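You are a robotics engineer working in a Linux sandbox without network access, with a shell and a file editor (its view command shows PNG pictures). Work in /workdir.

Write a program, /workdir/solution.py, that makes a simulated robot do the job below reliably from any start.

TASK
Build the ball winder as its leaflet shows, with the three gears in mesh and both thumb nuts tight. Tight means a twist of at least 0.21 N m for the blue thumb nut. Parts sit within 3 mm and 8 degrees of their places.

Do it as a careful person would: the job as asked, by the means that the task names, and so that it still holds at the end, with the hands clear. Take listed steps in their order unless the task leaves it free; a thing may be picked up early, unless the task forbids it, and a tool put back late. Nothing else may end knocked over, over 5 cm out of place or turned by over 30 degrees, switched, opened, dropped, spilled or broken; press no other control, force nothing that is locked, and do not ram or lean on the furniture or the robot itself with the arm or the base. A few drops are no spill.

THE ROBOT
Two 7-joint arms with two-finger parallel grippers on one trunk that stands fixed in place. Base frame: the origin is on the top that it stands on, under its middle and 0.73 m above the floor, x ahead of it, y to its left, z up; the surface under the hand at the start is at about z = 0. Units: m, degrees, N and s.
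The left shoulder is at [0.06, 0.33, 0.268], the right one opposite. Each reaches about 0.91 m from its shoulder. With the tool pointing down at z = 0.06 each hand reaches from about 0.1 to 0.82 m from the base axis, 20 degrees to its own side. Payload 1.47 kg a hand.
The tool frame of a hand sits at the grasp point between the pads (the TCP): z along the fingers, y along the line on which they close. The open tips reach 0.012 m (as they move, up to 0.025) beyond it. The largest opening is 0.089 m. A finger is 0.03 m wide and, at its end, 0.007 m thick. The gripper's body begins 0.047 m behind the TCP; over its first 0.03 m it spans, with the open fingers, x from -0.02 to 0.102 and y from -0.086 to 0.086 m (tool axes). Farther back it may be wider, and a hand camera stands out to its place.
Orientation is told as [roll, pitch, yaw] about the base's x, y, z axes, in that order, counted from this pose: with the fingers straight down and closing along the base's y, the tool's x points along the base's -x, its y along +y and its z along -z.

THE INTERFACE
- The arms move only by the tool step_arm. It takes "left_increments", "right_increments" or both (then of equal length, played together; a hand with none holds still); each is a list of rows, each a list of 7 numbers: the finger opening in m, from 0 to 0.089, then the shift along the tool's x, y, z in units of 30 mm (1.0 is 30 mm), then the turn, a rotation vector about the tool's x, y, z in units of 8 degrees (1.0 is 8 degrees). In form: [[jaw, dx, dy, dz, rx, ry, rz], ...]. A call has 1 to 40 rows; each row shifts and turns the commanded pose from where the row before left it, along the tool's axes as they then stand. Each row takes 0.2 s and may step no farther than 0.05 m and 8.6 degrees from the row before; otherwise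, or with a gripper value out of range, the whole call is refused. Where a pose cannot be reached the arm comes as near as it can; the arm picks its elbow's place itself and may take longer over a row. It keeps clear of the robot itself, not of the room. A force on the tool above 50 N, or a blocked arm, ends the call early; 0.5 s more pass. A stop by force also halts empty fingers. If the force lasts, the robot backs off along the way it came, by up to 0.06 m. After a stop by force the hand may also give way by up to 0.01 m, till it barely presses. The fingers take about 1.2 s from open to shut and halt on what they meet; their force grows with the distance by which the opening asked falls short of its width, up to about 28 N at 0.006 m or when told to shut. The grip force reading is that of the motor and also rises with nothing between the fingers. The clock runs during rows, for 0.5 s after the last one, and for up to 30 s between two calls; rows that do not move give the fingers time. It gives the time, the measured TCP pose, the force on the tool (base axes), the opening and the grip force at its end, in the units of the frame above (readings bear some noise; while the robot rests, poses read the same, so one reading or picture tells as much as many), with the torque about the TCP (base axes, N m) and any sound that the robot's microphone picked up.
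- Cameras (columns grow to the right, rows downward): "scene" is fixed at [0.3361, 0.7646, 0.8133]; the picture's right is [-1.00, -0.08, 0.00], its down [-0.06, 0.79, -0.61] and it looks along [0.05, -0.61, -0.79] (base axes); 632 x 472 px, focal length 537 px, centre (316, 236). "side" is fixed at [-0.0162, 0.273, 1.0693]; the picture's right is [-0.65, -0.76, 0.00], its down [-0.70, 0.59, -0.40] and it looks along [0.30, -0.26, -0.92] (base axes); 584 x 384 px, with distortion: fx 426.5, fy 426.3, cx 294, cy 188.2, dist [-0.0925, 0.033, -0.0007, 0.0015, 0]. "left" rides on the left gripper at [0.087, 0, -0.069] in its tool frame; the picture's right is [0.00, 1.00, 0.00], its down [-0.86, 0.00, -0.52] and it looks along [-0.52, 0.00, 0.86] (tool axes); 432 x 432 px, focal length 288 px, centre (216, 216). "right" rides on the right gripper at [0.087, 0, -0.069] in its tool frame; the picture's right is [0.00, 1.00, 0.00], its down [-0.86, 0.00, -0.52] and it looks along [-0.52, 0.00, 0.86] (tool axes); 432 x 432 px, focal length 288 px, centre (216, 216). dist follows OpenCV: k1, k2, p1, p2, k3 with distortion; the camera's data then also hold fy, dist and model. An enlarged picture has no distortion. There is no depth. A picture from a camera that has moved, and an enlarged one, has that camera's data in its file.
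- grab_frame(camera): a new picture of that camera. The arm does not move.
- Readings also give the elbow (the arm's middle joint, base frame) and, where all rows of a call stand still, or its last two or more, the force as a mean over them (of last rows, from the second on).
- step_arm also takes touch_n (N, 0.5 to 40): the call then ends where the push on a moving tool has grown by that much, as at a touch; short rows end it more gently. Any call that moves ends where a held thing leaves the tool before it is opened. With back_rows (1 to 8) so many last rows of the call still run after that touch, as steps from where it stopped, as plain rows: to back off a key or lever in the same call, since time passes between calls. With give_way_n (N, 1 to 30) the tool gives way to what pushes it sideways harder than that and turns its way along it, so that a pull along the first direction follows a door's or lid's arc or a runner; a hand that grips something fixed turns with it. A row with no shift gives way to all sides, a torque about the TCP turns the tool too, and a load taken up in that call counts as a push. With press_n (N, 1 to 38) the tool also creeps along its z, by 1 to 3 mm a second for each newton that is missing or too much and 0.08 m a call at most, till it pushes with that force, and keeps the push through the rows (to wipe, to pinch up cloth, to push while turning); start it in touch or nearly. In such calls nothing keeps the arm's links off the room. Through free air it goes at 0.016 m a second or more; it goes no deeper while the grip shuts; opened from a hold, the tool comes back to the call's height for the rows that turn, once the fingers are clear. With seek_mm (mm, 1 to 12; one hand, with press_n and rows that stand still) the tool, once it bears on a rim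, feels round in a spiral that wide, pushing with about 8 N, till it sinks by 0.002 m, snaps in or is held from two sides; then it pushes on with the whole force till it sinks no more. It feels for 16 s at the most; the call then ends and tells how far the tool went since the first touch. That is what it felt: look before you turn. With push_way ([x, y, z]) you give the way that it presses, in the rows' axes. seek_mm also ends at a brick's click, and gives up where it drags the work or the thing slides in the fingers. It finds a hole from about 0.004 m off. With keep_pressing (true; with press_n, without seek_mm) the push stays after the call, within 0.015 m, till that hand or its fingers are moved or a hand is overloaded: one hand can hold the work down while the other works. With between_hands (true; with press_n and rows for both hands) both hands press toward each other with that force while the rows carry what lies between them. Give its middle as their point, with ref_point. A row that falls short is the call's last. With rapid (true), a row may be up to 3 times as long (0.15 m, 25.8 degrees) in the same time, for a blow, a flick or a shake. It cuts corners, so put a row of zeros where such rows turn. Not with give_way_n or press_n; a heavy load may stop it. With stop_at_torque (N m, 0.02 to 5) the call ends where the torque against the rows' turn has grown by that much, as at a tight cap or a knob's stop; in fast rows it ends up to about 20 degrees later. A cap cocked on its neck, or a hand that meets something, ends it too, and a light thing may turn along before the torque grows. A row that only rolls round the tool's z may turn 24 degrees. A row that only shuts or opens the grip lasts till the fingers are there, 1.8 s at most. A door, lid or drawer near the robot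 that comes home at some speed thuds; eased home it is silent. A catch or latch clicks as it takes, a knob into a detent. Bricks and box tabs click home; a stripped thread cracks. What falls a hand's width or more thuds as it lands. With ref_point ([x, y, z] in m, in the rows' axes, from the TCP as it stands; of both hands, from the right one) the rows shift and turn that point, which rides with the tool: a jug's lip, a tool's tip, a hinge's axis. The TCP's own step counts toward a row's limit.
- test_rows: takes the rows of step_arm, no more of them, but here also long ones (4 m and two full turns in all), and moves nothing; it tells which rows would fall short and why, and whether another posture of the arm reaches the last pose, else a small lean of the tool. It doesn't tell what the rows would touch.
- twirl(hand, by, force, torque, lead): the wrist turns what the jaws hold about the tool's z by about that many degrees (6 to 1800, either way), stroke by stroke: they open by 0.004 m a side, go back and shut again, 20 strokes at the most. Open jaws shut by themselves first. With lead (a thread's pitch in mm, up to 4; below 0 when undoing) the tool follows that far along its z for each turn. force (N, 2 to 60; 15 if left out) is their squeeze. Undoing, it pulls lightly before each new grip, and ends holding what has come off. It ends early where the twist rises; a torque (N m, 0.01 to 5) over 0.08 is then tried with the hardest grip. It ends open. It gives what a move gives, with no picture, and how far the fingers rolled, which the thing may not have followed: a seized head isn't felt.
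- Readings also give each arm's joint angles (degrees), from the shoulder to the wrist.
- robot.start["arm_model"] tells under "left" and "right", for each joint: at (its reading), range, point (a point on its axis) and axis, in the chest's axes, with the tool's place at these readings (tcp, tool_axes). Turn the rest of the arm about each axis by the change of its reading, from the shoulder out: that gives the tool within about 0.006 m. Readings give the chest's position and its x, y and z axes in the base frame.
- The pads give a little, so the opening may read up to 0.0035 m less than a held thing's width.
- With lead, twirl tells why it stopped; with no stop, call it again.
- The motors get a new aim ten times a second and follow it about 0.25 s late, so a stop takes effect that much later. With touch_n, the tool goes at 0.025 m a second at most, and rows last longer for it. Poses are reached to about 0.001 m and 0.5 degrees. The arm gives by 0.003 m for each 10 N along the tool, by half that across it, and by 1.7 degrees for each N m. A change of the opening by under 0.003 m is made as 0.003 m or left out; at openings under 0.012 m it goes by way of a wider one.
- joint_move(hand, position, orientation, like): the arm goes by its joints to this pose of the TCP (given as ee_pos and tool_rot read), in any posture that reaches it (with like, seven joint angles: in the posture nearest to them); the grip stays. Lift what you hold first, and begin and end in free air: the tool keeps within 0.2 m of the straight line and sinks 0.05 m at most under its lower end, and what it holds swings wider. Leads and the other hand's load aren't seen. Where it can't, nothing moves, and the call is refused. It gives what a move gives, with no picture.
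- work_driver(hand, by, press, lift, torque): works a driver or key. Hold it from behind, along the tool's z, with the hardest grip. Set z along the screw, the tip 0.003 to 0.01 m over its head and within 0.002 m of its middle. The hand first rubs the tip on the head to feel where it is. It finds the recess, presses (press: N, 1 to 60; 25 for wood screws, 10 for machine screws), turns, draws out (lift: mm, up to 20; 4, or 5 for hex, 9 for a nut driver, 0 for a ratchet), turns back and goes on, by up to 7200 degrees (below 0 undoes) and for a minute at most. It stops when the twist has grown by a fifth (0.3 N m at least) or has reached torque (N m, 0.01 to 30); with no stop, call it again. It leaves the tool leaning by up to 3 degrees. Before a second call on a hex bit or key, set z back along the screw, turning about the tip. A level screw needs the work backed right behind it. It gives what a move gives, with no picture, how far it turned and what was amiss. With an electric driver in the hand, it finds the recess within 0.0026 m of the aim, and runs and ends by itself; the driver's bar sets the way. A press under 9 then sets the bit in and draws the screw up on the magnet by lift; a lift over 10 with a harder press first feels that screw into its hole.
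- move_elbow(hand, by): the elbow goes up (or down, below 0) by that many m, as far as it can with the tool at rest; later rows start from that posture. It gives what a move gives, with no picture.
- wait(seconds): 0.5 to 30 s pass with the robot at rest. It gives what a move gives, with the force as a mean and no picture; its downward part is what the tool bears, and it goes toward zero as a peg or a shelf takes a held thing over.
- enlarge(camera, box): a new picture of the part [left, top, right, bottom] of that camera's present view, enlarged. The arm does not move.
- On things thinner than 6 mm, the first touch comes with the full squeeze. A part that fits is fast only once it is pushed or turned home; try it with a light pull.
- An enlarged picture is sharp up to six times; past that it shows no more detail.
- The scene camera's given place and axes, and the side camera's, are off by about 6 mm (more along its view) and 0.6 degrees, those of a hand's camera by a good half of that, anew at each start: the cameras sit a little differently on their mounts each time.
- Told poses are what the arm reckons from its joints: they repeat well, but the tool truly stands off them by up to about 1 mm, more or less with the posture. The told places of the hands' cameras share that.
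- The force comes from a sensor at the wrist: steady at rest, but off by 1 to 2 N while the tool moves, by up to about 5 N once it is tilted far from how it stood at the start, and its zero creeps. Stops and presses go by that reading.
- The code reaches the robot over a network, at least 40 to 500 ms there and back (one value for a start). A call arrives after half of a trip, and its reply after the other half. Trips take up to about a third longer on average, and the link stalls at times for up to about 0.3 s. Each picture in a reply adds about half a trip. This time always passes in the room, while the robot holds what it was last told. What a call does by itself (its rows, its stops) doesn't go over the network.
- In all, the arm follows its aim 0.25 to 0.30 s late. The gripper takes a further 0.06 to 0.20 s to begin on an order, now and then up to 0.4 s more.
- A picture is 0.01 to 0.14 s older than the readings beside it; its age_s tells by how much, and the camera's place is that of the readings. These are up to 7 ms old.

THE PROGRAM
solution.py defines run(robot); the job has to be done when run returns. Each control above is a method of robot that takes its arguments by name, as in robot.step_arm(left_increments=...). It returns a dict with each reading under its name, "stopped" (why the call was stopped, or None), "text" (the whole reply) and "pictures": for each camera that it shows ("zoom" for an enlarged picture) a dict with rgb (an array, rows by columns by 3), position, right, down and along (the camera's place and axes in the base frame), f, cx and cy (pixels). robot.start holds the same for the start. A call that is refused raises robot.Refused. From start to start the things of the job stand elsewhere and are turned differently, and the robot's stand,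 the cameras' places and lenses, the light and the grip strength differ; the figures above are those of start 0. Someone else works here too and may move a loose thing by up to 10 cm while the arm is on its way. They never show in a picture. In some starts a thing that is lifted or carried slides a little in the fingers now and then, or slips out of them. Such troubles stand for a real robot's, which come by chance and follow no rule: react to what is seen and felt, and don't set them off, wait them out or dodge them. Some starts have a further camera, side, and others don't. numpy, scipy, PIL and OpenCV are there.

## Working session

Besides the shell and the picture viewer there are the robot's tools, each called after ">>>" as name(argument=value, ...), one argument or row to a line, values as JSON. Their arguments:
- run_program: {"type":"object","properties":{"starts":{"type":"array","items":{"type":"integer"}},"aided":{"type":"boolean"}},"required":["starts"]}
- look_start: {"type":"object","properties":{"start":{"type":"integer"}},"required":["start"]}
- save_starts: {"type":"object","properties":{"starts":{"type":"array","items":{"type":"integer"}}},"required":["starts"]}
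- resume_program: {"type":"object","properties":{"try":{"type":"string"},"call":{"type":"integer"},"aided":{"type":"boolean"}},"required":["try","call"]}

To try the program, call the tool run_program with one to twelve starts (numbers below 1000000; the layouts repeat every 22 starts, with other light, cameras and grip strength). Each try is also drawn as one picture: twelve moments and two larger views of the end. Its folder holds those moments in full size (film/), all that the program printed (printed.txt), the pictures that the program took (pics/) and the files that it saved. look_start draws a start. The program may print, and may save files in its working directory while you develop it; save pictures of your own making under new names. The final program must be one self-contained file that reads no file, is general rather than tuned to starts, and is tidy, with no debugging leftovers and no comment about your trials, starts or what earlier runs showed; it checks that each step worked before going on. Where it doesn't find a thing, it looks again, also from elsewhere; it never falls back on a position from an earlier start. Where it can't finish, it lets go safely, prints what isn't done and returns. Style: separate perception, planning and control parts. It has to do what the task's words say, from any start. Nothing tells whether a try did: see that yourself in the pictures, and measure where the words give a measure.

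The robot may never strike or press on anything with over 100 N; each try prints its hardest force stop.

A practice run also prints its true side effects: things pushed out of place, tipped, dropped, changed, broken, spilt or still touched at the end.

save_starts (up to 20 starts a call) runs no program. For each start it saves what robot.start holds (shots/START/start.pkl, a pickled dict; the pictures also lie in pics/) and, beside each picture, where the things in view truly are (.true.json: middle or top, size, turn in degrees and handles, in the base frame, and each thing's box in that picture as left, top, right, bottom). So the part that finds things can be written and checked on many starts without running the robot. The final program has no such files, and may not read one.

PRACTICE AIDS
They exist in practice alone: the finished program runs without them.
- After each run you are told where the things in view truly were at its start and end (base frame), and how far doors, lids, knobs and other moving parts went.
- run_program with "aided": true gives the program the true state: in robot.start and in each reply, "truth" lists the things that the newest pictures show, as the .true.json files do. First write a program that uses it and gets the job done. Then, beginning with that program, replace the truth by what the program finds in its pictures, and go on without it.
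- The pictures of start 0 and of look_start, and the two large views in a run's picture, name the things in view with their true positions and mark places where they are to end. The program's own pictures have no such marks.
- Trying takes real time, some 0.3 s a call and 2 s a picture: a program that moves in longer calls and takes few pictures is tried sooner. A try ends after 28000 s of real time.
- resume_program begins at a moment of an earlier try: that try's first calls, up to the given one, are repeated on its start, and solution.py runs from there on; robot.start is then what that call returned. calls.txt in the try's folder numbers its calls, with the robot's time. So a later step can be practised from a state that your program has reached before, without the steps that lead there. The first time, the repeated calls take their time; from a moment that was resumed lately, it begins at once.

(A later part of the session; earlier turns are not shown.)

```bash
cd /workdir/dev; cat src/56_grips.py src/58_seats.py
```

```text
SAFE_LEVEL = 0.16       # the hands and their loads travel above this
JAW_PLAY = 10 * MM      # how much wider than a part the fingers stand as they come and go
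MOST_LEAN = 66.0        # how far the fingers may lean from straight down at a part
LEAST_GAP = 0.9 * MM    # between a hand and anything that it passes
EASY, NEVER = 5.0, float("inf")     # costs of a hand's pose


def jaw_cloud(opening):
    return hand_cloud(int(round(opening / MM)))


@functools.cache
def part_points(kind):
    return surface_points(kind.shape.solids, 5 * MM)


def loaded_cloud(kind, in_hand, width):
    return Cloud(np.vstack([jaw_cloud(width).fine, apply(in_hand, part_points(kind))]))


def centred(in_hand):
    """A part's pose in the tool's frame, with its axis put midway between the pads."""
    axis = in_hand[:3, 2]
    return make_pose(in_hand[:3, 3] * [1, 0, 1], swing(axis, axis * [1, 0, 1]) @ in_hand[:3, :3])


@dataclass(eq=False)
class Grip:
    """A way to hold a part: the tool's pose in the part's frame, and the turns about z that suit it."""
    tool: np.ndarray
    width: float
    azimuths: list
    cost: float

    def at(self, azimuth):
        return make_pose(matrix=turn(EZ, azimuth)) @ self.tool


def pad_contact(in_part, hold):
    """How many mm of the part's axis, within a hold, lie between the pads."""
    axis = apply(inverse(in_part), np.outer(np.arange(hold.bottom, hold.top, 0.5), EZ) * MM)
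    depth = tip_reach(hold.width * MM) - axis[:, 2]
    return 0.5 * np.sum((np.abs(axis[:, 0]) < 14 * MM) & (depth > 0) & (depth < 39 * MM))


def tool_poses_on(hold, pitch, inset):
    """Tool poses, in the part's frame, that lay the pads across a hold at this pitch to its axis.

    With no inset the axis runs through the pads' middle line.  Otherwise it passes that far inside
    their leading corner, for a low part, or (below zero) their other corner, for one that lies.
    """
    if abs(pitch) > 90:
        upended = turned(np.eye(4), turn(EY, 180), (hold.bottom + hold.top) / 2 * MM * EZ)
        return [upended @ tool for tool in tool_poses_on(hold, wrap(pitch + 180), inset)]
    matrix = tool_down(0, pitch)
    leading = np.array([np.sign(-matrix[2, 0]) * 16 * MM, 0, tip_reach((hold.width - 3) * MM)])
    corner = leading * [np.sign(inset), 1, 1]
    crossing = corner - abs(inset or 8) * MM * np.sign(corner)
    overhang = 20 if abs(pitch) > 70 or inset < 0 else 0
    return [make_pose([-matrix[0] @ crossing, 0, lowest * MM - matrix[2] @ leading], matrix)
            for lowest in np.arange(hold.bottom + 1.5 - overhang, hold.top - 4, 2 if inset < 0 else 4)]


@functools.cache
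def grips_for(kind, pitch, lying, fine):
    """The best few grips on a kind of part with the fingers at this pitch to its axis; or, if fine, all."""
    sole = slab((-500, 500), (-500, 500), (-100, kind.body.low[2] / MM))
    insets = [0] + [7, 5, 3.5] * (20 < abs(pitch) < 160) + [-6, -4.5, -3.5] * (lying and 20 < abs(pitch) < 160)
    grips = []
    for hold, inset in itertools.product([hold for hold in kind.holds if fine or not hold.spare], insets):
        own = Obstacles(kind.blocks + [sole] * (inset < 0 and abs(pitch) < MOST_LEAN))
        width, found = hold.width * MM, []
        for tool in tool_poses_on(hold, pitch, inset):
            length = pad_contact(tool, hold)
            cost = min(abs(pitch) / 40, 2) ** 1.5 + 3 * max(0, 1 - length / 18) ** 2 + abs(inset and 2 / inset)
            grip = Grip(tool, width, [], cost + hold.cost)
            if length >= min(6, 0.6 * (hold.top - hold.bottom)):
                for azimuth in hold.azimuths if kind.period else hold.azimuths[:1]:
                    if min(own.clearance(jaw_cloud(width + play), grip.at(azimuth), 3 * MM)
                           for play in (4 * MM, JAW_PLAY)) > LEAST_GAP:
                        grip.azimuths += [azimuth] if kind.period else range(0, 360, 5 if fine else 15)
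            found += [grip] * bool(grip.azimuths)
        grips += sorted(found, key=lambda g: g.cost)[:None if fine else 2 if inset else 3]
    return grips


def grips_between(kind, tilt, new_tilt, steepest, fine):
    """The grips that can take a part from one tilt to another, the firmest and most upright first."""
    pitches = [pitch for pitch in range(-165, 181, 15) if abs(pitch) <= steepest
               and max(abs(abs(pitch) - tilt), abs(abs(pitch) - new_tilt)) < MOST_LEAN]
    grips = [grip for pitch in pitches for grip in grips_for(kind, pitch, max(tilt, new_tilt) > 60, fine)]
    return sorted(grips, key=lambda grip: grip.cost)


def between(poses, step=10 * MM):
    """The poses along straight lines through some poses of one orientation."""
    line = [poses[0]]
    for a, b in zip(poses, poses[1:]):
        count = int(distance(a[:3, 3], b[:3, 3]) / step) + 1
        line += [shifted(a, (b - a)[:3, 3] * k / count) for k in range(1, count + 1)]
    return line


def aloft(space, tool, cloud):
    """The pose above this one from which a hand can travel; it shuns tall things nearby."""
    tool = shifted(tool, max(0, SAFE_LEVEL - apply(tool, cloud.coarse)[:, 2].min()) * EZ)
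    for _ in range(8):
        if space.obstacles.clearance(cloud, tool) >= 18 * MM:
            break
        steps = [shifted(tool, way * MM) for way in (15 * EZ, 8 * EX, -8 * EX, 8 * EY, -8 * EY)]
        tool = max(steps, key=lambda pose: space.obstacles.clearance(cloud, pose, 18 * MM))
    return tool


@dataclass
class Visit:
    """How a hand comes down to where it grips or lets go, and how it leaves."""
    posture: np.ndarray     # at the start of the way in
    high: np.ndarray
    near: np.ndarray
    contact: np.ndarray
    lift: np.ndarray
    part_pose: np.ndarray


class Site:
    """Where a part is taken up or set down; it may have any of several poses there.

    With the part the hand comes or goes along the lift, and without it along its fingers.
    """

    def __init__(self, space, kind, poses, lift, taking):
        self.space, self.kind, self.poses, self.lift, self.taking = space, kind, poses, lift, taking
        self._costs = {}

    @staticmethod
    def _key(tool, width):
        return width, *np.round(tool[:3, :3].ravel() * 7), *np.round(tool[:3, 3] / MM)

    def _cost(self, tool, width):
        key = self._key(tool, width)
        if key not in self._costs:
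            self._costs[key] = self._rate(tool, width)
        return self._costs[key]

    def _rate(self, tool, width):
        """What it costs in comfort of the arm, room round the hand, lean, and the camera's view."""
        lean, obstacles = angle_between(tool[:3, 2], -EZ), self.space.obstacles
        if lean > MOST_LEAN or self.space.bars(tool) or any(
                obstacles.clearance(jaw_cloud(opening), tool, 2 * MM) < LEAST_GAP
                for opening in (width - MM, width + JAW_PLAY)):
            return NEVER
        gap = obstacles.clearance(jaw_cloud(width + JAW_PLAY), shifted(tool, 9 * MM * EZ), 10 * MM)
        sight = apply(tool, np.linspace(CAMERA_IN_TOOL[:3, 3], 0, 8))
        blind = self.space.things.distances(np.vstack([sight[:-2], sight + self.lift])).min() < 4 * MM
        glance = max(0, angle_between(tool[:3, :3] @ CAMERA_IN_TOOL[:3, 2], -EZ) - 35) * (not self.taking)
        return (min(self.space.postures(tool, step=5)[1], default=NEVER) + 3 * (1 - gap / (10 * MM)) ** 2
                + (lean / 50) ** 2 + (2 if self.taking else 5) * blind + min(glance / 20, 1.6) ** 2)

    def ranked(self, in_part, width):
        costs = [self._cost(pose @ in_part, width) for pose in self.poses]
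        return [(costs[i], self.poses[i]) for i in np.argsort(costs) if costs[i] < NEVER]

    def estimate(self, in_part, width):
        return min((cost for cost, _ in self.ranked(in_part, width)), default=NEVER)

    def visit(self, in_part, width):
        """The easiest clear way in and out, or None."""
        for _, pose in self.ranked(in_part, width)[:6]:
            if visit := self._visit(pose, in_part, width):
                return visit
            self._costs[self._key(pose @ in_part, width)] = NEVER
        return None

    def _visit(self, pose, in_part, width):
        space, contact = self.space, pose @ in_part
        empty, loaded = jaw_cloud(width + JAW_PLAY), loaded_cloud(self.kind, inverse(in_part), width)
        withdrawn, lifted = withdrawal(self.kind, pose, contact, width), shifted(contact, self.lift)
        empty_way = [contact, withdrawn, aloft(space, withdrawn, empty)]
        loaded_way = [contact, lifted, aloft(space, lifted, loaded)]
        own = Obstacles([block.at(pose) for block in self.kind.blocks])
        checks = [(space.obstacles, empty, empty_way), (space.obstacles, jaw_cloud(width), loaded_way),
                  (space.things, loaded, loaded_way[1:]), (own, empty, empty_way[0 if self.taking else 1:])]
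        if any(things.clearance(cloud, between(way), 2 * MM) < 0.9 * LEAST_GAP for things, cloud, way in checks):
            return None
        for joints in space.postures(contact)[0][:40:4]:
            bare = space.follow(joints, between(empty_way, 40 * MM)[1:])
            laden = bare is not None and space.follow(joints, between(loaded_way, 40 * MM)[1:], loaded)
            if bare is not None and laden is not None:
                path, (_, near, high) = (bare, empty_way) if self.taking else (laden, loaded_way)
                return Visit(path[-1], high, near, contact, self.lift, pose)
        return None


def pick_site(space, part):
    """The site of a part as it rests: it is lifted off the ground, or drawn along its axis off a pin."""
    things = space.things
    sunk = -things.distances(part.outline, slice(len(GROUND_BLOCKS))).min()
    pose, lift = shifted(part.pose, np.clip(sunk, 0, 3 * MM) * EZ), 30 * MM * EZ
    if part.tilt < 35 and things.distances(apply(pose, np.outer([3, 8, 13], EZ) * MM)).min() < -MM:
        lifts = [height * MM * pose[:3, 2] for height in range(30, 80, 10)]
        points = apply(pose, part_points(part.kind))
        lift = next((way for way in lifts if things.distances(points + way).min() > 6 * MM), lifts[-1])
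    return Site(space, part.kind, [pose], lift, True)


def withdrawal(kind, pose, contact, width):
    """The tool drawn back along its fingers till their tips are clear of a part."""
    points = apply(inverse(contact) @ pose, part_points(kind))
    ahead = points[np.abs(points[:, 0]) < 22 * MM, 2].min()
    return contact @ make_pose(-np.clip(tip_reach(width) + 10 * MM - ahead, 20 * MM, 75 * MM) * EZ)


@dataclass
class Seat:
    """Where a part goes: poses that are all as good, and how far above them it meets its pin or hole."""
    poses: list
    entry: float
    axis: np.ndarray

    @property
    def tilt(self):
        return angle_between(self.poses[0][:3, 2], EZ)

    def site(self, space, kind):
        return Site(space, kind, self.poses, self.axis * (self.entry + 12 * MM), False)


def resting_seat(kind, spot, tilt, toward=0.0):
    """A seat on bare ground, with the part's axis tilted this much toward a heading."""
    poses = []
    for spin in range(0, 360, 90 if tilt and kind.period and not kind.teeth else 15):
        matrix = turn(EZ, toward) @ turn(EY, tilt) @ turn(EZ, spin)
        offset = np.append((matrix @ kind.shape.middle)[:2], (kind.shape.corners @ matrix[2]).min())
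        poses.append(make_pose(spot - offset, matrix))
    return Seat(poses, 15 * MM, EZ)


def resting_seats(kind, spots, tilt):
    return [resting_seat(kind, spot, tilt, toward)
            for spot in spots for toward in (range(0, 360, 45) if tilt else [0])]


def standing_seats(kind, spots):
    """Seats from which a part ends up standing: upright, leaning, or leaning just clear of the mat."""
    foot = kind.shape.corners[kind.shape.corners[:, 2] < MM, 0].max()
    lean = min(np.degrees(np.arctan2(foot, kind.shape.middle[2])) / 2, 18)
    return [seat for tilt, fall in ((0, 0), (lean, 0), (lean, 12 * MM)) if kind.stands
            for seat in resting_seats(kind, [spot + fall * EZ for spot in spots], tilt)]


def seat_as_held(kind, spot, in_hand, width):
    """A seat on bare ground for a part in whatever way it hangs from upright fingers."""
    poses, points = [], loaded_cloud(kind, in_hand, width).fine
    for yaw in range(0, 360, 30):
        tool = tool_down(yaw)
        poses.append(make_pose(spot + (2 * MM - (points @ tool[2]).min()) * EZ, tool) @ centred(in_hand))
    return Seat(poses, 15 * MM, EZ)


def free_spots(bench, part, count=3):
    """Places on the mat with room to set a part down and take it up again, the best first."""
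    grid = np.array(list(itertools.product(np.arange(-0.1, 0.15, 0.02), np.arange(-0.36, 0.37, 0.02), [0])))
    spots = apply(bench.base, grid) * [1, 1, 0] + MAT_LEVEL * EZ
    things = Obstacles(bench.blocks(part)[len(GROUND_BLOCKS):])
    room = np.min([things.distances(spots + height * EZ).min(1) for height in (0.01, 0.05, 0.1)], axis=0)
    merit = (np.minimum(room, 0.06 + part.kind.shape.reach) - 0.08 * np.abs(spots[:, 0] - 0.36)
             - 0.015 * np.linalg.norm(spots - part.middle, axis=1))
    merit[room < part.kind.shape.reach + 8 * MM] = -NEVER
    chosen = []
    while len(chosen) < count and merit.max() > -NEVER:
        chosen.append(spots[merit.argmax()])
        merit[np.linalg.norm(spots - chosen[-1], axis=1) < 0.09] = -NEVER
    return chosen


@dataclass
class Transfer:
    """A part, the hand and grip that take it, and the seat that they take it to."""
    part: Part
    hand: str
    in_part: np.ndarray
    width: float
    pick: Visit
    seat: Seat
    cost: float


class Errand:
    """Plans the moves of one part from where it lies, given each hand's space.

    Ways to take the part up that cost more than the limit are left out.  A fine search tries
    many more grips, for a part that is hemmed in.
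    """

    def __init__(self, spaces, part):
        self.spaces, self.part, self.limit, self.fine = spaces, part, NEVER, False
        self.picks = {hand: pick_site(space, part) for hand, space in spaces.items()}
        self._takes = {}

    def takes(self, grip, hand):
        """The azimuths at which a hand may take the part up with a grip, and what each costs."""
        costs = {azimuth: self.picks[hand].estimate(grip.at(azimuth), grip.width)
                 for azimuth in self._takes.get((grip, hand), grip.azimuths)}
        self._takes[grip, hand] = {azimuth: cost for azimuth, cost in costs.items() if cost < NEVER}
        return self._takes[grip, hand]

    def to(self, seat, steepest=180):
        """The best transfer straight to a seat, or None."""
        kind, best = self.part.kind, None
        places = {hand: seat.site(space, kind) for hand, space in self.spaces.items()}
        grips = grips_between(kind, self.part.tilt, seat.tilt, steepest, self.fine)
        for grip, hand in itertools.product(grips, HANDS):
            if best and best.cost < grip.cost + 3 and hand == HANDS[0]:
                break
            options = [(cost + grip.cost + places[hand].estimate(grip.at(azimuth), grip.width), azimuth)
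                       for azimuth, cost in self.takes(grip, hand).items() if cost < self.limit]
            for cost, azimuth in sorted(options)[:5]:
                if cost >= (best.cost if best else NEVER):
                    break
                visit = self.picks[hand].visit(grip.at(azimuth), grip.width)
                if visit and places[hand].visit(grip.at(azimuth), grip.width):
                    best = Transfer(self.part, hand, grip.at(azimuth), grip.width, visit, seat, cost)
        return best

    def to_stand(self, spots):
        """A transfer that leaves the part standing at one of the spots, or None."""
        return next(filter(None, map(self.to, standing_seats(self.part.kind, spots))), None)

    def by_way_of(self, spots, seat, steepest):
        """The first transfer of a way to a seat that leads over one of the spots, or None."""
        def leads_on(pose):
            return Errand(self.spaces, Part(kind, pose)).to(seat, steepest)

        kind = self.part.kind
        footings = [spot for spot in spots if kind.stands and leads_on(resting_seat(kind, spot, 0).poses[0])]
        if transfer := self.to_stand(footings):
            return transfer
        for tilt in sorted(kind.lies, key=lambda tilt: abs(tilt - self.part.tilt)):
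            for transfer in itertools.islice(filter(None, map(self.to, resting_seats(kind, spots, tilt))), 8):
                pose = transfer.seat.poses[0]
                if leads_on(pose) or Errand(self.spaces, Part(kind, pose)).to_stand(footings[:1]):
                    return transfer
        return None


@dataclass
class Shove:
    """From their start, shut fingertips meet a part along the approach, and then move it along the way."""
    hand: str
    posture: np.ndarray     # above the start
    start: np.ndarray
    approach: np.ndarray
    way: np.ndarray
    cost: float


def elbow_room(space, points):
    """For each point, how much room a hand has there and a little above."""
    standing = slice(len(GROUND_BLOCKS), None)
    return sum(np.minimum(space.obstacles.distances(points + height * EZ, standing).min(1), most)
               for height, most in ((0, 0.04), (0.06, 0.09)))


def ways_out(space, part):
    """Shifts over the ground that nothing hinders, first those that give a part the most room."""
    def free(way):
        return all(space.things.distances(points + share * way).min() > least for share in np.linspace(0.05, 1, 20))

    def merit(way):
        broadside = np.ptp(body @ np.cross(unit(way), EZ)) - np.ptp(body @ unit(way))
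        return elbow_room(space, body + way).min() + 0.3 * broadside - 0.08 * abs(part.middle[0] + way[0] - 0.36)

    points, body = apply(part.pose, part_points(part.kind)), apply(part.pose, part.kind.body.corners)
    points = points[points[:, 2] > points[:, 2].min() + 2.5 * MM]
    least = min(space.things.distances(points).min(), 0) - 0.5 * MM
    ways = [length * turn(EZ, angle) @ EX for angle in range(0, 360, 20) for length in (0.03, 0.055)]
    return sorted(filter(free, ways), key=merit, reverse=True)


def shove_starts(space, part, way):
    """Tool poses, with their approaches, to push a part along a way from behind or else to drag it by its top."""
    cloud, own = jaw_cloud(0), Obstacles([block.at(part.pose) for block in part.kind.blocks])
    body, middle = apply(part.pose, part.kind.body.corners), apply(part.pose, part.kind.body.middle)
    spots = (middle, middle + 0.7 * (body[elbow_room(space, body).argmax()] - middle))
    bottom, top = part.outline[:, 2].min(), part.outline[:, 2].max()
    pushes = [(unit(way), level) for level in bottom + np.array([4, 11, 24]) * MM if level < top - 5 * MM]
    leans = [np.eye(3)] + [turn(turn(EZ, angle) @ EX, lean) for lean in (20, 40) for angle in range(0, 360, 45)]
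    for spot, (approach, level), lean, yaw in itertools.product(spots, pushes + [(-EZ, middle[2])], leans, SQUARE):
        matrix = lean @ tool_down(heading(way) + yaw)
        tips = cloud.fine[cloud.fine[:, 2] > tip_reach(0) - MM] @ matrix.T
        start = make_pose([*spot[:2], level] - tips[tips[:, 2] < tips[:, 2].min() + MM].mean(0), matrix)
        while (gap := own.clearance(cloud, start, 5 * MM)) < 4 * MM:
            start = shifted(start, (gap - 5 * MM) * approach)
        if own.clearance(cloud, between([start, shifted(start, 0.06 * EZ)]), 2 * MM) > LEAST_GAP:
            yield start, approach


def shoves_along(spaces, part, way):
    """The shoves along a way for which a hand and its arm have room."""
    cloud = jaw_cloud(0)
    for start, approach in shove_starts(spaces[HANDS[0]], part, way):
        stroke = between([start, shifted(start, 5 * MM * approach), shifted(start, 5 * MM * approach + way)])
        for hand, space in spaces.items():
            if space.obstacles.clearance(cloud, stroke, 2 * MM) > LEAST_GAP:
                postures, costs = space.postures(start, step=5)
                way_in = between([start, aloft(space, start, cloud)], 20 * MM) if len(postures) else None
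                if way_in and space.obstacles.clearance(cloud, way_in, 2 * MM) > LEAST_GAP:
                    path = space.follow(postures[0], way_in[1:])
                    if path is not None and space.follow(postures[0], stroke[::2]) is not None:
                        lean = angle_between(start[:3, 2], -EZ)
                        yield Shove(hand, path[-1], start, approach, way, costs[0] + (lean / 30) ** 2)


def plan_shove(spaces, part, tried):
    """A shove that brings a hemmed-in part into the open and that starts unlike those tried, or None."""
    for way in ways_out(spaces[HANDS[0]], part)[:10]:
        fresh = (shove for shove in shoves_along(spaces, part, way)
                 if all(distance(shove.start[:3, 3], other.start[:3, 3]) > 12 * MM for other in tried))
        if shoves := list(itertools.islice(fresh, 8)):
            return min(shoves, key=lambda shove: shove.cost)
    return None


def camera_over(target, reach, yaw, tilt):
    """The tool's pose with its camera this far from a target, tilted this much from straight down."""
    matrix = tool_down(yaw, 31.2 - tilt)
    camera = make_pose(matrix=matrix) @ CAMERA_IN_TOOL
    return make_pose(target - reach * camera[:3, 2] - camera[:3, 3], matrix)


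def viewpoints(space, joints, cloud, target, size, seen_from=()):
    """Postures at travelling height that show a target well from a new side, the best first."""
    options = []
    for tilt, yaw in itertools.product((15, 32, 48), range(-180, 180, 30)):
        tools = (camera_over(target, reach, yaw, tilt) for reach in np.arange(0.18, 0.5, 0.015))
        tool = next((t for t in tools if apply(t, cloud.coarse)[:, 2].min() > SAFE_LEVEL), None)
        if tool is not None and space.obstacles.clearance(cloud, tool) > 15 * MM:
            postures, costs = space.postures(tool, joints, step=5)
            if len(postures):
                eye = (tool @ CAMERA_IN_TOOL)[:3, 3]
                hidden = max(0, -space.sight_gap(postures[0], eye, target, size)) / (3 * MM)
                alike = sum(max(0, 55 - angle_between(eye - target, other - target)) / 10 for other in seen_from)
                options.append((costs[0] + abs(tilt - 36) / 20 + hidden + alike, postures[0]))
    return [posture for _, posture in sorted(options, key=lambda option: option[0])]


FACING = -90.0      # the heading, on the base, of the crank gear's and the spool head's x axes


def on_base(x, y, z, spin=0.0):
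    return make_pose(np.array([x, y, z]) * MM, turn(EZ, spin))


def look_alikes(kind, pose):
    """The pose with every turn about its axis that looks the same."""
    return [spun(pose, a) for a in np.arange(0, 359, kind.period or 15)]


def nearest(poses, pose):
    return min(poses, key=lambda other: np.linalg.norm(other - pose))


def meshing(kind, pose, partner):
    """The pose turned as little as it takes for this gear's gap to face the partner's tooth."""
    toward = heading(pose[:3, 3] - partner.pose[:3, 3])
    phase = (toward - heading(partner.pose[:3, 0])) * partner.kind.teeth / 360
    wanted = toward + 180 - (0.5 - phase) * 360 / kind.teeth
    return spun(pose, wrap(wanted - heading(pose[:3, 0]), 360 / kind.teeth))


@dataclass
class Step:
    """One part of the leaflet: where it sits on the base or, if it has one, on its host."""
    title: str
    kind: Kind
    pose: np.ndarray
    entry: float            # mm above its seat at which it meets its pin or hole
    host: Kind = None
    partner: Kind = None    # the gear that it meshes with
    fall: float = 0.0       # mm above its seat at which it is let go, where the fingers have no room
    home: float = 1.5       # mm above its seat to which a push must at least bring it
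    axle: tuple = None      # the axle round which it turns, if it must end up FACING the right way
    twist: float = 12.0     # how far it may be turned from the way that it was to go on

    def mate(self, bench):
        """The fitted part whose turn matters to this one, if there is one."""
        return next(iter(bench.of_kind(self.host or self.partner, "fitted")), None)

    def seat(self, bench):
        pose = (self.mate(bench).pose if self.host else bench.base) @ self.pose
        if self.partner:
            pose = meshing(self.kind, pose, self.mate(bench))
        if self.kind is HEAD:
            pose = min((spun(pose, a) for a in SQUARE), key=lambda p: p[:3, 0] @ bench.base[:3, 1])
        pose = pose @ make_pose(self.fall * MM * EZ)
        return Seat(look_alikes(self.kind, pose), (self.entry - self.fall) * MM, pose[:3, 2])

    def seated(self, home, seen):
        """The home pose turned as the part was seen to be, or None if the part does not sit there."""
        off = inverse(home) @ seen
        spin = wrap(heading(off[:3, 0]), self.kind.period) if self.kind.period else 0.0
        if np.linalg.norm(off[:3, 3]) > 2.5 * MM or angle_between(off[:3, 2], EZ) > 4 or abs(spin) > self.twist:
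            return None
        return spun(home, spin)


STEPS = [
    Step("bush on the spool axle", BUSH, on_base(*SPOOL_AXLE[:2], 0), SPOOL_AXLE[2]),
    Step("bush on the idler axle", BUSH, on_base(*IDLER_AXLE[:2], 0), IDLER_AXLE[2]),
    Step("bush on the crank axle", BUSH, on_base(*CRANK_AXLE[:2], 0), CRANK_AXLE[2]),
    Step("crank gear", CRANK_GEAR, on_base(*CRANK_AXLE[:2], 4, FACING), 42.4, axle=CRANK_AXLE, twist=2.5),
    Step("idler gear", IDLER, on_base(*IDLER_AXLE[:2], 4), 42.4, partner=CRANK_GEAR),
    Step("spool gear", SPOOL_GEAR, on_base(*SPOOL_AXLE[:2], 4), 26, partner=IDLER),
    Step("washer on the idler axle", WASHER, on_base(*IDLER_AXLE[:2], 30), 16.4, fall=4, home=3),
    Step("washer on the crank axle", WASHER, on_base(*CRANK_AXLE[:2], 30), 16.4, fall=4, home=3),
    Step("thumb nut on the idler axle", NUT, on_base(*IDLER_AXLE[:2], 33), 13.4, home=8.5),
    Step("thumb nut on the crank axle", NUT, on_base(*CRANK_AXLE[:2], 33), 13.4, home=8.5),
    Step("crank grip", CRANK_GRIP, PIN_ON_CRANK, 40, host=CRANK_GEAR, axle=CRANK_AXLE),
    Step("spool head", HEAD, on_base(0, 0, 16.2), 11.5, host=SPOOL_GEAR, axle=SPOOL_AXLE),
    Step("spool disc", DISC, PIN_ON_HEAD, 57.7, host=HEAD, axle=SPOOL_AXLE),
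    Step("winding spool", SPOOL, PIN_ON_HEAD @ on_base(0, 0, 19.6), 38.1, host=HEAD, axle=SPOOL_AXLE),
    Step("inner tension post", POST, on_base(*POST_HOLES[1], -15), 15),
    Step("outer tension post", POST, on_base(*POST_HOLES[0], -15), 15),
    Step("yarn guide", GUIDE, on_base(*GUIDE_HOLE, -15, 90), 15),
]
```

```bash
cd /workdir/dev; cat src/70_hand.py src/74_handle.py
```

```text
# =============================================================================
# CONTROL
# =============================================================================

OPEN, SHUT = 0.089, 0.0
ROW_SECONDS = 0.2
FIXTURES = [(Shape([lathe((0, 66), (14, 66), count=16), lathe((0, 52), (270, 52), count=16)], spacing=0.05),
             make_pose([0.06, side * 0.33, 0])) for side in (1, -1)]
FIXTURES.append((Shape([box(*CENTRE_POLE)], spacing=0.2), np.eye(4)))


class Trouble(Exception):
    """A step did not go as planned."""


class Impasse(Exception):
    """The job cannot go on."""


class Refusal(Trouble):
    """The robot would not carry out a call."""


class Dropped(Trouble):
    """A part left the fingers."""


@dataclass
class Load:
    """A part between the fingers, with its pose in the tool's frame."""
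    part: Part
    in_hand: np.ndarray
    width: float


class Rig:
    """The robot with its latest readings, and the bench that it works at."""

    def __init__(self, robot):
        self.robot, self.readings = robot, dict(robot.start)
        self.bench = Bench()
        trace('start', {}, robot.start); CALLS[0] = 0  #DBG
        self.hands = {name: Hand(self, name) for name in HANDS}

    def call(self, control, **arguments):
        try:
            reply = getattr(self.robot, control)(**arguments)
        except self.robot.Refused as refusal:
            trace('refused', arguments, dict(text=str(refusal))); CALLS[0] -= 1; note('REFUSED', control, refusal)  #DBG
            raise Refusal(f"{control} refused: {refusal}") from refusal
        if "left_ee_pos" in reply:
            self.readings = reply
        trace(control, arguments, reply)  #DBG
        return reply


class Hand:
    """One arm with its gripper and camera."""

    def __init__(self, rig, name):
        self.rig, self.name, self.bench = rig, name, rig.bench
        start = rig.robot.start
        self.arm = Arm(start["arm_model"][name], np.array(start["chest position"]))
        self.side = np.sign(self.arm.shoulder[1])
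        self.optics = Optics()
        self.jaw, self.load = OPEN, None
        self.barred = []                            # tool poses at which something went wrong
        self.aim, self.steady = self.tool, True     # the commanded pose, and whether the arm has come to rest

    def reading(self, key):
        return np.array(self.rig.readings[f"{self.name}_{key}"], float)

    @property
    def other(self):
        return next(hand for hand in self.rig.hands.values() if hand is not self)

    @property
    def tool(self):
        matrix = Rotation.from_euler("xyz", self.reading("tool_rot"), degrees=True).as_matrix()
        return make_pose(self.reading("ee_pos"), matrix @ TOOL_DOWN)

    @property
    def joints(self):
        return self.reading("joint angles")

    @property
    def opening(self):
        return float(self.reading("opening"))

    @property
    def force(self):
        return self.reading("contact_force")

    @property
    def held(self):
        """The pose of the part between the fingers."""
        return self.tool @ self.load.in_hand

    @property
    def cloud(self):
        load = self.load
        return loaded_cloud(load.part.kind, load.in_hand, load.width) if load else jaw_cloud(self.opening)

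    def parking(self):
        """The posture in which this arm waits, out of the other's way."""
        tool = make_pose([0.3, 0.38 * self.side, 0.38], tool_down(0, 10))
        return self.airspace().postures(tool)[0][0]

    def space(self, *without, leeway=0.0):
        """Where this hand may work once the other arm is parked."""
        return Space(self.arm, self.bench.blocks(*without), self.other.arm, self.other.parking, self.barred, leeway)

    def visit(self, seat):
        """A way to bring the load to a seat, if need be with less room than was planned, or None."""
        load = self.load
        sites = (seat.site(self.space(leeway=leeway), load.part.kind) for leeway in (0, 1.5 * MM))
        return next(filter(None, (site.visit(inverse(centred(load.in_hand)), load.width) for site in sites)), None)

    def airspace(self):
        """Where this hand may travel: above all that could stand on the bench."""
        level = SAFE_LEVEL - (25 if self.bench.parts else 8) * MM
        blanket = slab((-1000, 1000), (-1000, 1000), (-200, level / MM))
        return Space(self.arm, self.bench.blocks() + [blanket], self.other.arm, self.other.joints)

    @contextlib.contextmanager
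    def venture(self, tool):
        """If the way to this pose leads into trouble, later plans shun it."""
        self.barred.append(tool)
        yield
        self.barred.pop()

    # ---- moves

    def move(self, control, aim, **arguments):
        """Call a control that moves this hand toward an aim.  Returns why it was stopped, if it was."""
        reply = self.rig.call(control, **arguments)
        stopped, self.steady = reply["stopped"], False
        self.aim = self.tool if stopped or aim is None or "out of reach" in reply["text"] else aim
        if self.load and self.jaw == SHUT and self.opening < self.load.width - 6 * MM:
            part, self.load = self.load.part, None
            self.bench.lose(part, apply(self.tool, [0, 0, 0.02]))
            raise Dropped(f"the {part.kind.name} slipped from the fingers")
        return stopped

    def step(self, poses, **options):
        """One row of step_arm to each of the poses."""
        rows = []
        for before, after in zip([self.aim, *poses], poses):
            change = inverse(before) @ after
            rows.append([float(v) for v in (self.jaw, *change[:3, 3] / 0.03, *np.degrees(rotvec(change[:3, :3])) / 8)])
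        return self.move("step_arm", poses[-1], **{f"{self.name}_increments": rows}, **options)

    def line_to(self, goal, speed, turn_speed=30.0):
        """A pose for each row of a straight move, at these speeds per second."""
        shift, spin = (goal - self.aim)[:3, 3], rotvec(goal[:3, :3] @ self.aim[:3, :3].T)
        seconds = max(np.linalg.norm(shift) / speed, np.degrees(np.linalg.norm(spin)) / turn_speed)
        count = int(np.clip(np.ceil(seconds / ROW_SECONDS), 1, 40))
        return [make_pose(self.aim[:3, 3] + share * shift, rotation(share * spin) @ self.aim[:3, :3])
                for share in np.arange(1, count + 1) / count]

    def miss(self, goal):
        """How far the tool is from a pose, counting a turn by what it does 3 cm away."""
        change = inverse(self.tool) @ goal
        return float(np.linalg.norm(change[:3, 3]) + 0.03 * np.linalg.norm(rotvec(change[:3, :3])))

    def glide(self, goal, speed=0.1, within=1.8 * MM):
        """Go straight to a pose through free air."""
        for _ in range(2):
            stopped = self.step(self.line_to(goal, speed))
            if stopped:
                raise Trouble(f"the {self.name} hand was stopped: {stopped}")
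            if self.miss(goal) > within:
                self.come_to_rest()
            if self.miss(goal) <= within:
                return
            note('MISS', mm((self.tool - goal)[:3, 3]))  #DBG
            self.aim = self.tool
        if self.miss(goal) > within + 2 * MM:
            raise Trouble(f"the {self.name} hand falls short of its goal")

    def feel(self, direction, steps, touch):
        """Go along a direction, a row for each step, till the push grows by touch newtons."""
        start, direction = self.aim, unit(direction)
        stopped = self.step([shifted(start, way * direction) for way in np.cumsum(steps)], touch_n=touch)
        if stopped and "row's line" in stopped:
            self.aim = shifted(start, direction * ((self.tool - start)[:3, 3] @ direction))
        return stopped

    def press(self, direction, force, **options):
        """Push along a direction with so many newtons, and ease off again."""
        way = (self.aim[:3, :3].T @ direction).tolist()
        self.step([self.aim] * 5, press_n=force, push_way=way, **options)
        note('   pressed', fmt(self.tool), self.force, self.rig.readings['stopped'])  #DBG
        self.hop(self.joints, self.tool)
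        note('   eased', fmt(self.tool), self.force, self.rig.readings['stopped'])  #DBG

    def set_jaw(self, opening):
        self.jaw = min(opening, OPEN)
        self.step([self.aim])

    def hop(self, joints, tool=None):
        tool = self.arm.tools(joints)[0] if tool is None else tool
        angles = Rotation.from_matrix(tool[:3, :3] @ TOOL_DOWN).as_euler("xyz", degrees=True)
        return self.move("joint_move", tool, hand=self.name, position=tool[:3, 3].tolist(),
                         orientation=angles.tolist(), like=joints.tolist())

    def sweep(self, goal, most=60.0):
        """Go to a posture along a straight line of the joints, in hops of so many degrees at most."""
        start = self.joints
        count = int(np.abs(goal - start).max() / most) + 1
        for share in np.arange(1, count + 1) / count:
            try:
                stopped = self.hop(start + share * (goal - start))
            except Refusal:
                if most < 20:
                    raise
                return self.sweep(goal, most / 2)
            if stopped:
                self.hop(start + (share - 1 / count) * (goal - start))
                raise Trouble(f"the {self.name} arm was stopped: {stopped}")
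            if np.abs(self.joints - start - share * (goal - start)).max() > 10: note('POSTURE', np.round(start + share * (goal - start)), np.round(self.joints))  #DBG

    def rise(self):
        """Go straight up to travelling height."""
        high = aloft(self.space(), self.aim, self.cloud)
        if self.miss(high) > 5 * MM:
            self.glide(high, within=10 * MM)

    def step_aside(self):
        """Go a little way sideways, to where there is most room overhead, if the way there is clear."""
        space, cloud = self.space(), self.cloud
        goals = [shifted(self.aim, turn(EZ, angle) @ EX * 0.03) for angle in range(0, 360, 45)]
        goals = [goal for goal in goals if space.things.clearance(cloud, between([self.aim, goal])[1:]) > 2 * MM]
        if goals:
            self.glide(max(goals, key=lambda goal: space.obstacles.clearance(
                cloud, between([goal, shifted(goal, 0.1 * EZ)]), 0.06)), within=10 * MM)

    def travel(self, posture):
        if np.abs(posture - self.joints).max() > 1:
            path = self.airspace().route(self.joints, posture, self.cloud)
            if path is None:
                raise Trouble(f"no way for the {self.name} arm")
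            for waypoint in path:
                self.sweep(waypoint)

    def park(self):
        if np.abs(self.parking - self.joints).max() > 8:
            self.travel(self.parking)

    # ---- pictures

    def screens(self):
        """The robot's own pieces that may stand before this hand's camera."""
        screens = [(finger_shape(int(self.opening / MM)), self.tool)] + FIXTURES
        for hand, links in ((self, BALL_LINKS < 5), (self.other, BALL_LINKS < 7)):
            screens += [(ball_shape(int(radius / MM)), make_pose(centre))
                        for centre, radius in zip(hand.arm.balls(hand.joints)[0, links], BALL_RADII[links])]
        return screens

    def come_to_rest(self):
        if not self.steady:
            self.rig.call("wait", seconds=0.6)
            self.steady = True

    def picture(self):
        self.come_to_rest()
        reply = self.rig.call("grab_frame", camera=self.name)
        return View(reply["pictures"][self.name], self.optics, self.screens())

    def close_up(self, points, margin=8 * MM):
        """An enlarged picture that takes in these points and a margin round them."""
        self.come_to_rest()
        local = apply(inverse(self.tool @ CAMERA_IN_TOOL @ self.optics.mount_error), points)
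        pixels = 216 + 288 * local[:, :2] / np.maximum(local[:, 2:], 0.01)
        low, high = np.clip(pixels.min(0), 0, 432), np.clip(pixels.max(0), 0, 432)
        side = int(max((high - low).max() + 2 * 288 * margin / max(local[:, 2].mean(), 0.01), 72))
        if side > 380:
            return self.picture()
        left, top = (int(v) for v in np.clip((low + high - side) / 2, 0, 432 - side))
        reply = self.rig.call("enlarge", camera=self.name, box=[left, top, left + side, top + side])
        return View(reply["pictures"]["zoom"], self.optics, self.screens())


THREAD_PITCH = 1.25     # mm
TIGHT = 0.3             # N m; well over the 0.21 that is asked for
STUCK = 7.0             # N; far more than any one part weighs


def paces(*stretches):
    """Row lengths for stretches of (length, longest row), at most 40 in all."""
    steps = []
    for length, pace in stretches:
        if length > 0.05 * MM:
            count = int(np.ceil(length / pace))
            steps += [length / count] * count
    return steps[:40]


def close_on(hand, transfer):
    """From the high pose of a transfer: close in on its part, measure it once more and grip it."""
    part, visit = transfer.part, transfer.pick
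    kind, views = part.kind, part.views
    part.views, part.doubtful = [], True
    hand.glide(visit.near)
    if not remeasure(hand, part, views + [hand.close_up(part.outline)]):
        raise Trouble(f"the {kind.name} does not lie as it did")
    contact = part.pose @ transfer.in_part
    near = contact @ inverse(visit.contact) @ visit.near
    hand.glide(near)
    way = (contact - hand.aim)[:3, 3]
    hand.feel(way, paces((np.linalg.norm(way), 4 * MM)), 6)
    arrived = hand.miss(contact) < 2.5 * MM
    if arrived:
        if part.outline[:, 2].max() < hand.bench.ground(part.middle) + 8.5 * MM:
            hand.feel(-EZ, paces((6 * MM, 0.5 * MM)), 3)    # so thin a part is pinched off the very ground
        hand.set_jaw(SHUT)
    note('gripped', kind.name, arrived, 'opening %.1f of %.1f' % (hand.opening / MM, transfer.width / MM), fmt(inverse(hand.tool) @ part.pose), 'F', hand.force)  #DBG
    if not (arrived and -4.5 * MM < hand.opening - transfer.width < 2 * MM):
        hand.set_jaw(transfer.width + JAW_PLAY)
        hand.glide(near)
        raise Trouble(f"the fingers did not close on the {kind.name}")


def take(hand, transfer):
    """From the high pose of a transfer: grip its part and lift it to travelling height."""
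    part, kind = transfer.part, transfer.part.kind
    with hand.venture(transfer.pick.contact):
        close_on(hand, transfer)
    if part.outline[:, 2].min() > hand.bench.ground(part.middle) + 5 * MM and kind is WASHER:
        hand.bench.perches.append(slab((-9, 9), (-9, 9), (-8, 0)).at(part.pose))
    part.state = "held"
    hand.load = Load(part, centred(inverse(hand.tool) @ part.pose), transfer.width)
    if kind is NUT and hand.bench.over_axle(part.middle):
        unscrew(hand)
    lift(hand, transfer.pick.lift, np.linalg.norm(transfer.pick.lift))
    measure_load(hand)
    hand.rise()


def lift(hand, direction, height):
    """Draw the load away from where it stands, or let go of it if it holds fast there."""
    if height > MM and hand.feel(direction, paces((height, 5 * MM)), STUCK):
        part = hand.load.part
        note('LIFT stopped', hand.force, hand.rig.readings['stopped'])  #DBG
        let_go(hand, hand.held, "loose")
        raise Trouble(f"the {part.kind.name} holds fast")


def push_free(hand, part, shove):
    """Move a part that cannot be gripped where it lies.  It has to be looked for afterwards."""
    hand.set_jaw(SHUT)
    hand.travel(shove.posture)
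    hand.glide(shove.start)
    hand.bench.lose(part, part.middle + shove.way)
    hand.feel(shove.approach, paces((9 * MM, MM)), 5)
    note('   met', fmt(hand.tool), hand.force, hand.rig.readings['stopped'])  #DBG
    hand.feel(shove.way, paces((np.linalg.norm(shove.way), 4 * MM)), 12)
    note('   shoved', fmt(hand.tool), hand.force, hand.rig.readings['stopped'])  #DBG
    hand.glide(shifted(hand.aim, -5 * MM * shove.approach), within=4 * MM)
    hand.rise()


def carry_to(hand, seat):
    """Bring the load to a little way above a seat.  Returns the pose that it is to have there."""
    visit = hand.visit(seat)
    if visit is None:
        raise Trouble(f"there is no way to set the {hand.load.part.kind.name} down as it is held")
    with hand.venture(visit.contact):
        hand.travel(visit.posture)
        hand.glide(visit.near)
    return visit.part_pose


def aim_at(hand, step, pose):
    """Where the load has to go, as the hand's camera sees it from here, given about where that is."""
    bench, kind = hand.bench, step.kind
    motion = sight_base(hand, pose[:3, 3])
    mate, near = step.mate(bench), hand.aim
    if mate:
        aside = near @ make_pose([-kind.shape.high[0] * bool(step.host), 0, 0])
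        if hand.space().obstacles.clearance(hand.cloud, between([near, aside])) > 3 * MM:
            hand.glide(aside)
        seen = sight_mate(hand, mate, motion)
        motion = seen if step.host else motion
        pose = nearest(step.seat(bench).poses, pose)
        hand.glide(near)
    if not measure_load(hand):
        hand.rise()
        if not measure_load(hand):
            raise Trouble(f"the camera does not show how the {kind.name} is held")
        hand.glide(near)
    goal = motion @ pose
    if not kind.period:
        goal = make_pose(goal[:3, 3], swing(hand.held[:3, 2], goal[:3, 2]) @ hand.held[:3, :3])
    return goal


def height_over(hand, goal):
    return float((hand.held - goal)[:3, 3] @ goal[:3, 2])


def slide_on(hand, goal, entry, home, seek):
    """Set the load on its pin or into its hole and slide it down.  Returns whether it got to a height."""
    axis, part = goal[:3, 2], hand.load.part
    hand.glide(shifted(goal, (entry + 3 * MM) * axis) @ inverse(hand.load.in_hand), 0.04)
    note('lined up', fmt(inverse(goal) @ hand.held), 'F', hand.force)  #DBG
    rest = hand.force  #DBG
    beyond_seat = 0 if part.kind is WASHER else 2 * MM
    hand.feel(-axis, paces((6 * MM, MM), (entry - 7 * MM, 3 * MM), (4 * MM + beyond_seat, MM)), 6)
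    note('slid', fmt(inverse(goal) @ hand.held), 'dF', hand.force - rest, (hand.rig.readings['stopped'] or '')[:18])  #DBG
    if height_over(hand, goal) > home:
        hand.press(-axis, 8, seek_mm=seek)
        note('sought', fmt(inverse(goal) @ hand.held), 'dF', hand.force - rest, (hand.rig.readings['stopped'] or '')[:18])  #DBG
    if home < height_over(hand, goal) < entry - 4.5 * MM:
        hand.press(-axis, 20)
        note('pushed', fmt(inverse(goal) @ hand.held), 'dF', hand.force - rest, (hand.rig.readings['stopped'] or '')[:18])  #DBG
    measure_load(hand)
    note('   left', fmt(inverse(goal) @ hand.held))  #DBG
    return height_over(hand, goal) < home + 0.7 * MM


def true_up(hand, step):
    """Swing the load round its axle, with what it sits on, till they face the way that the leaflet shows."""
    bench = hand.bench
    pointer = hand.held if step.kind.period else step.mate(bench).pose
    degrees = wrap(FACING - heading((inverse(bench.base) @ pointer)[:3, 0]))
    note('off by %.1f' % degrees)  #DBG
    if abs(degrees) > 1:
        matrix, pivot = turn(EZ, degrees), apply(bench.base, np.array(step.axle) * MM)
        hand.step(hand.line_to(turned(hand.aim, matrix, pivot), 0.01, 10), touch_n=15)
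        note('   swung', hand.force, hand.rig.readings['stopped'])  #DBG
        for part in bench.in_state("fitted"):
            if distance(part.pose[:2, 3], pivot[:2]) < 45 * MM:
                part.pose = turned(part.pose, matrix, pivot)


def let_go(hand, pose, state):
    """Open the fingers, with the part at this pose, and draw them back and up."""
    load, tool = hand.load, hand.aim
    hand.set_jaw(load.width + JAW_PLAY)
    hand.load, load.part.pose, load.part.state = None, pose, state
    hand.glide(withdrawal(load.part.kind, pose, tool, load.width), 0.06, 4 * MM)
    hand.rise()


def screw_down(hand, goal):
    """Turn a nut that stands on its thread till it is tight.  Returns whether it got so."""
    load, axis = hand.load, goal[:3, 2]
    for _ in range(7):
        hand.jaw = load.width + JAW_PLAY
        stopped = hand.move("twirl", None, hand=hand.name, by=900, lead=THREAD_PITCH, torque=TIGHT)
        height = height_over(hand, goal)
        note('twirl', fmt(inverse(goal) @ hand.held), stopped)  #DBG
        if stopped and "torque asked" in stopped:
            return True
        if stopped and "nothing" in stopped or height < -3 * MM:
            break
        upright = make_pose(goal[:3, 3] + max(height, 0) * axis, swing(hand.held[:3, 2], axis) @ hand.held[:3, :3])
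        hand.glide(upright @ inverse(load.in_hand), 0.02)
    return False


def unscrew(hand):
    """Undo the nut between the fingers till it has come off its thread."""
    load = hand.load
    for _ in range(5):
        hand.jaw = load.width + JAW_PLAY
        stopped = hand.move("twirl", None, hand=hand.name, by=-900, lead=-THREAD_PITCH, torque=3 * TIGHT)
        note('untwirl', fmt(hand.held), stopped)  #DBG
        if stopped and "come off" in stopped:
            hand.jaw = SHUT
            return
    let_go(hand, hand.held, "loose")
    raise Trouble("the thumb nut does not come off")


def set_in(hand, step):
    """Carry the load to its seat, fit it there and let go."""
    part, kind = hand.load.part, step.kind
    for seek in (2, 3, 4):
        seat = step.seat(hand.bench)
        pose = carry_to(hand, seat)
        goal = aim_at(hand, step, pose)
        if slide_on(hand, goal, seat.entry, step.home * MM, seek):
            if step.axle:
                true_up(hand, step)
            done = kind is not NUT or screw_down(hand, goal)
            pose = nearest(step.seat(hand.bench).poses, goal)
            let_go(hand, shifted(pose, -step.fall * MM * seat.axis), "fitted")
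            if done and check_seated(hand, part, step):
                return
            hand.bench.lose(part, part.middle)
            raise Dropped(f"the {kind.name} does not sit right")
        lift(hand, seat.axis, seat.entry + 12 * MM - height_over(hand, goal))
        hand.rise()
    raise Trouble(f"the {kind.name} does not go on")


def set_down(hand, seat):
    """Lay the load down on the ground at a seat."""
    part, pose = hand.load.part, carry_to(hand, seat)
    measure_load(hand)
    hand.glide(shifted(pose, 8 * MM * EZ) @ inverse(hand.load.in_hand), 0.05)
    fall = apply(pose, part.kind.shape.corners)[:, 2].min() - MAT_LEVEL
    hand.feel(-EZ, paces((fall + 12 * MM, MM)), 3)
    note('set down', part.kind.name, fmt(pose), fmt(hand.held), hand.rig.readings['stopped'])  #DBG
    let_go(hand, make_pose([*hand.held[:2, 3], pose[2, 3] - fall], pose[:3, :3]), "loose")
```

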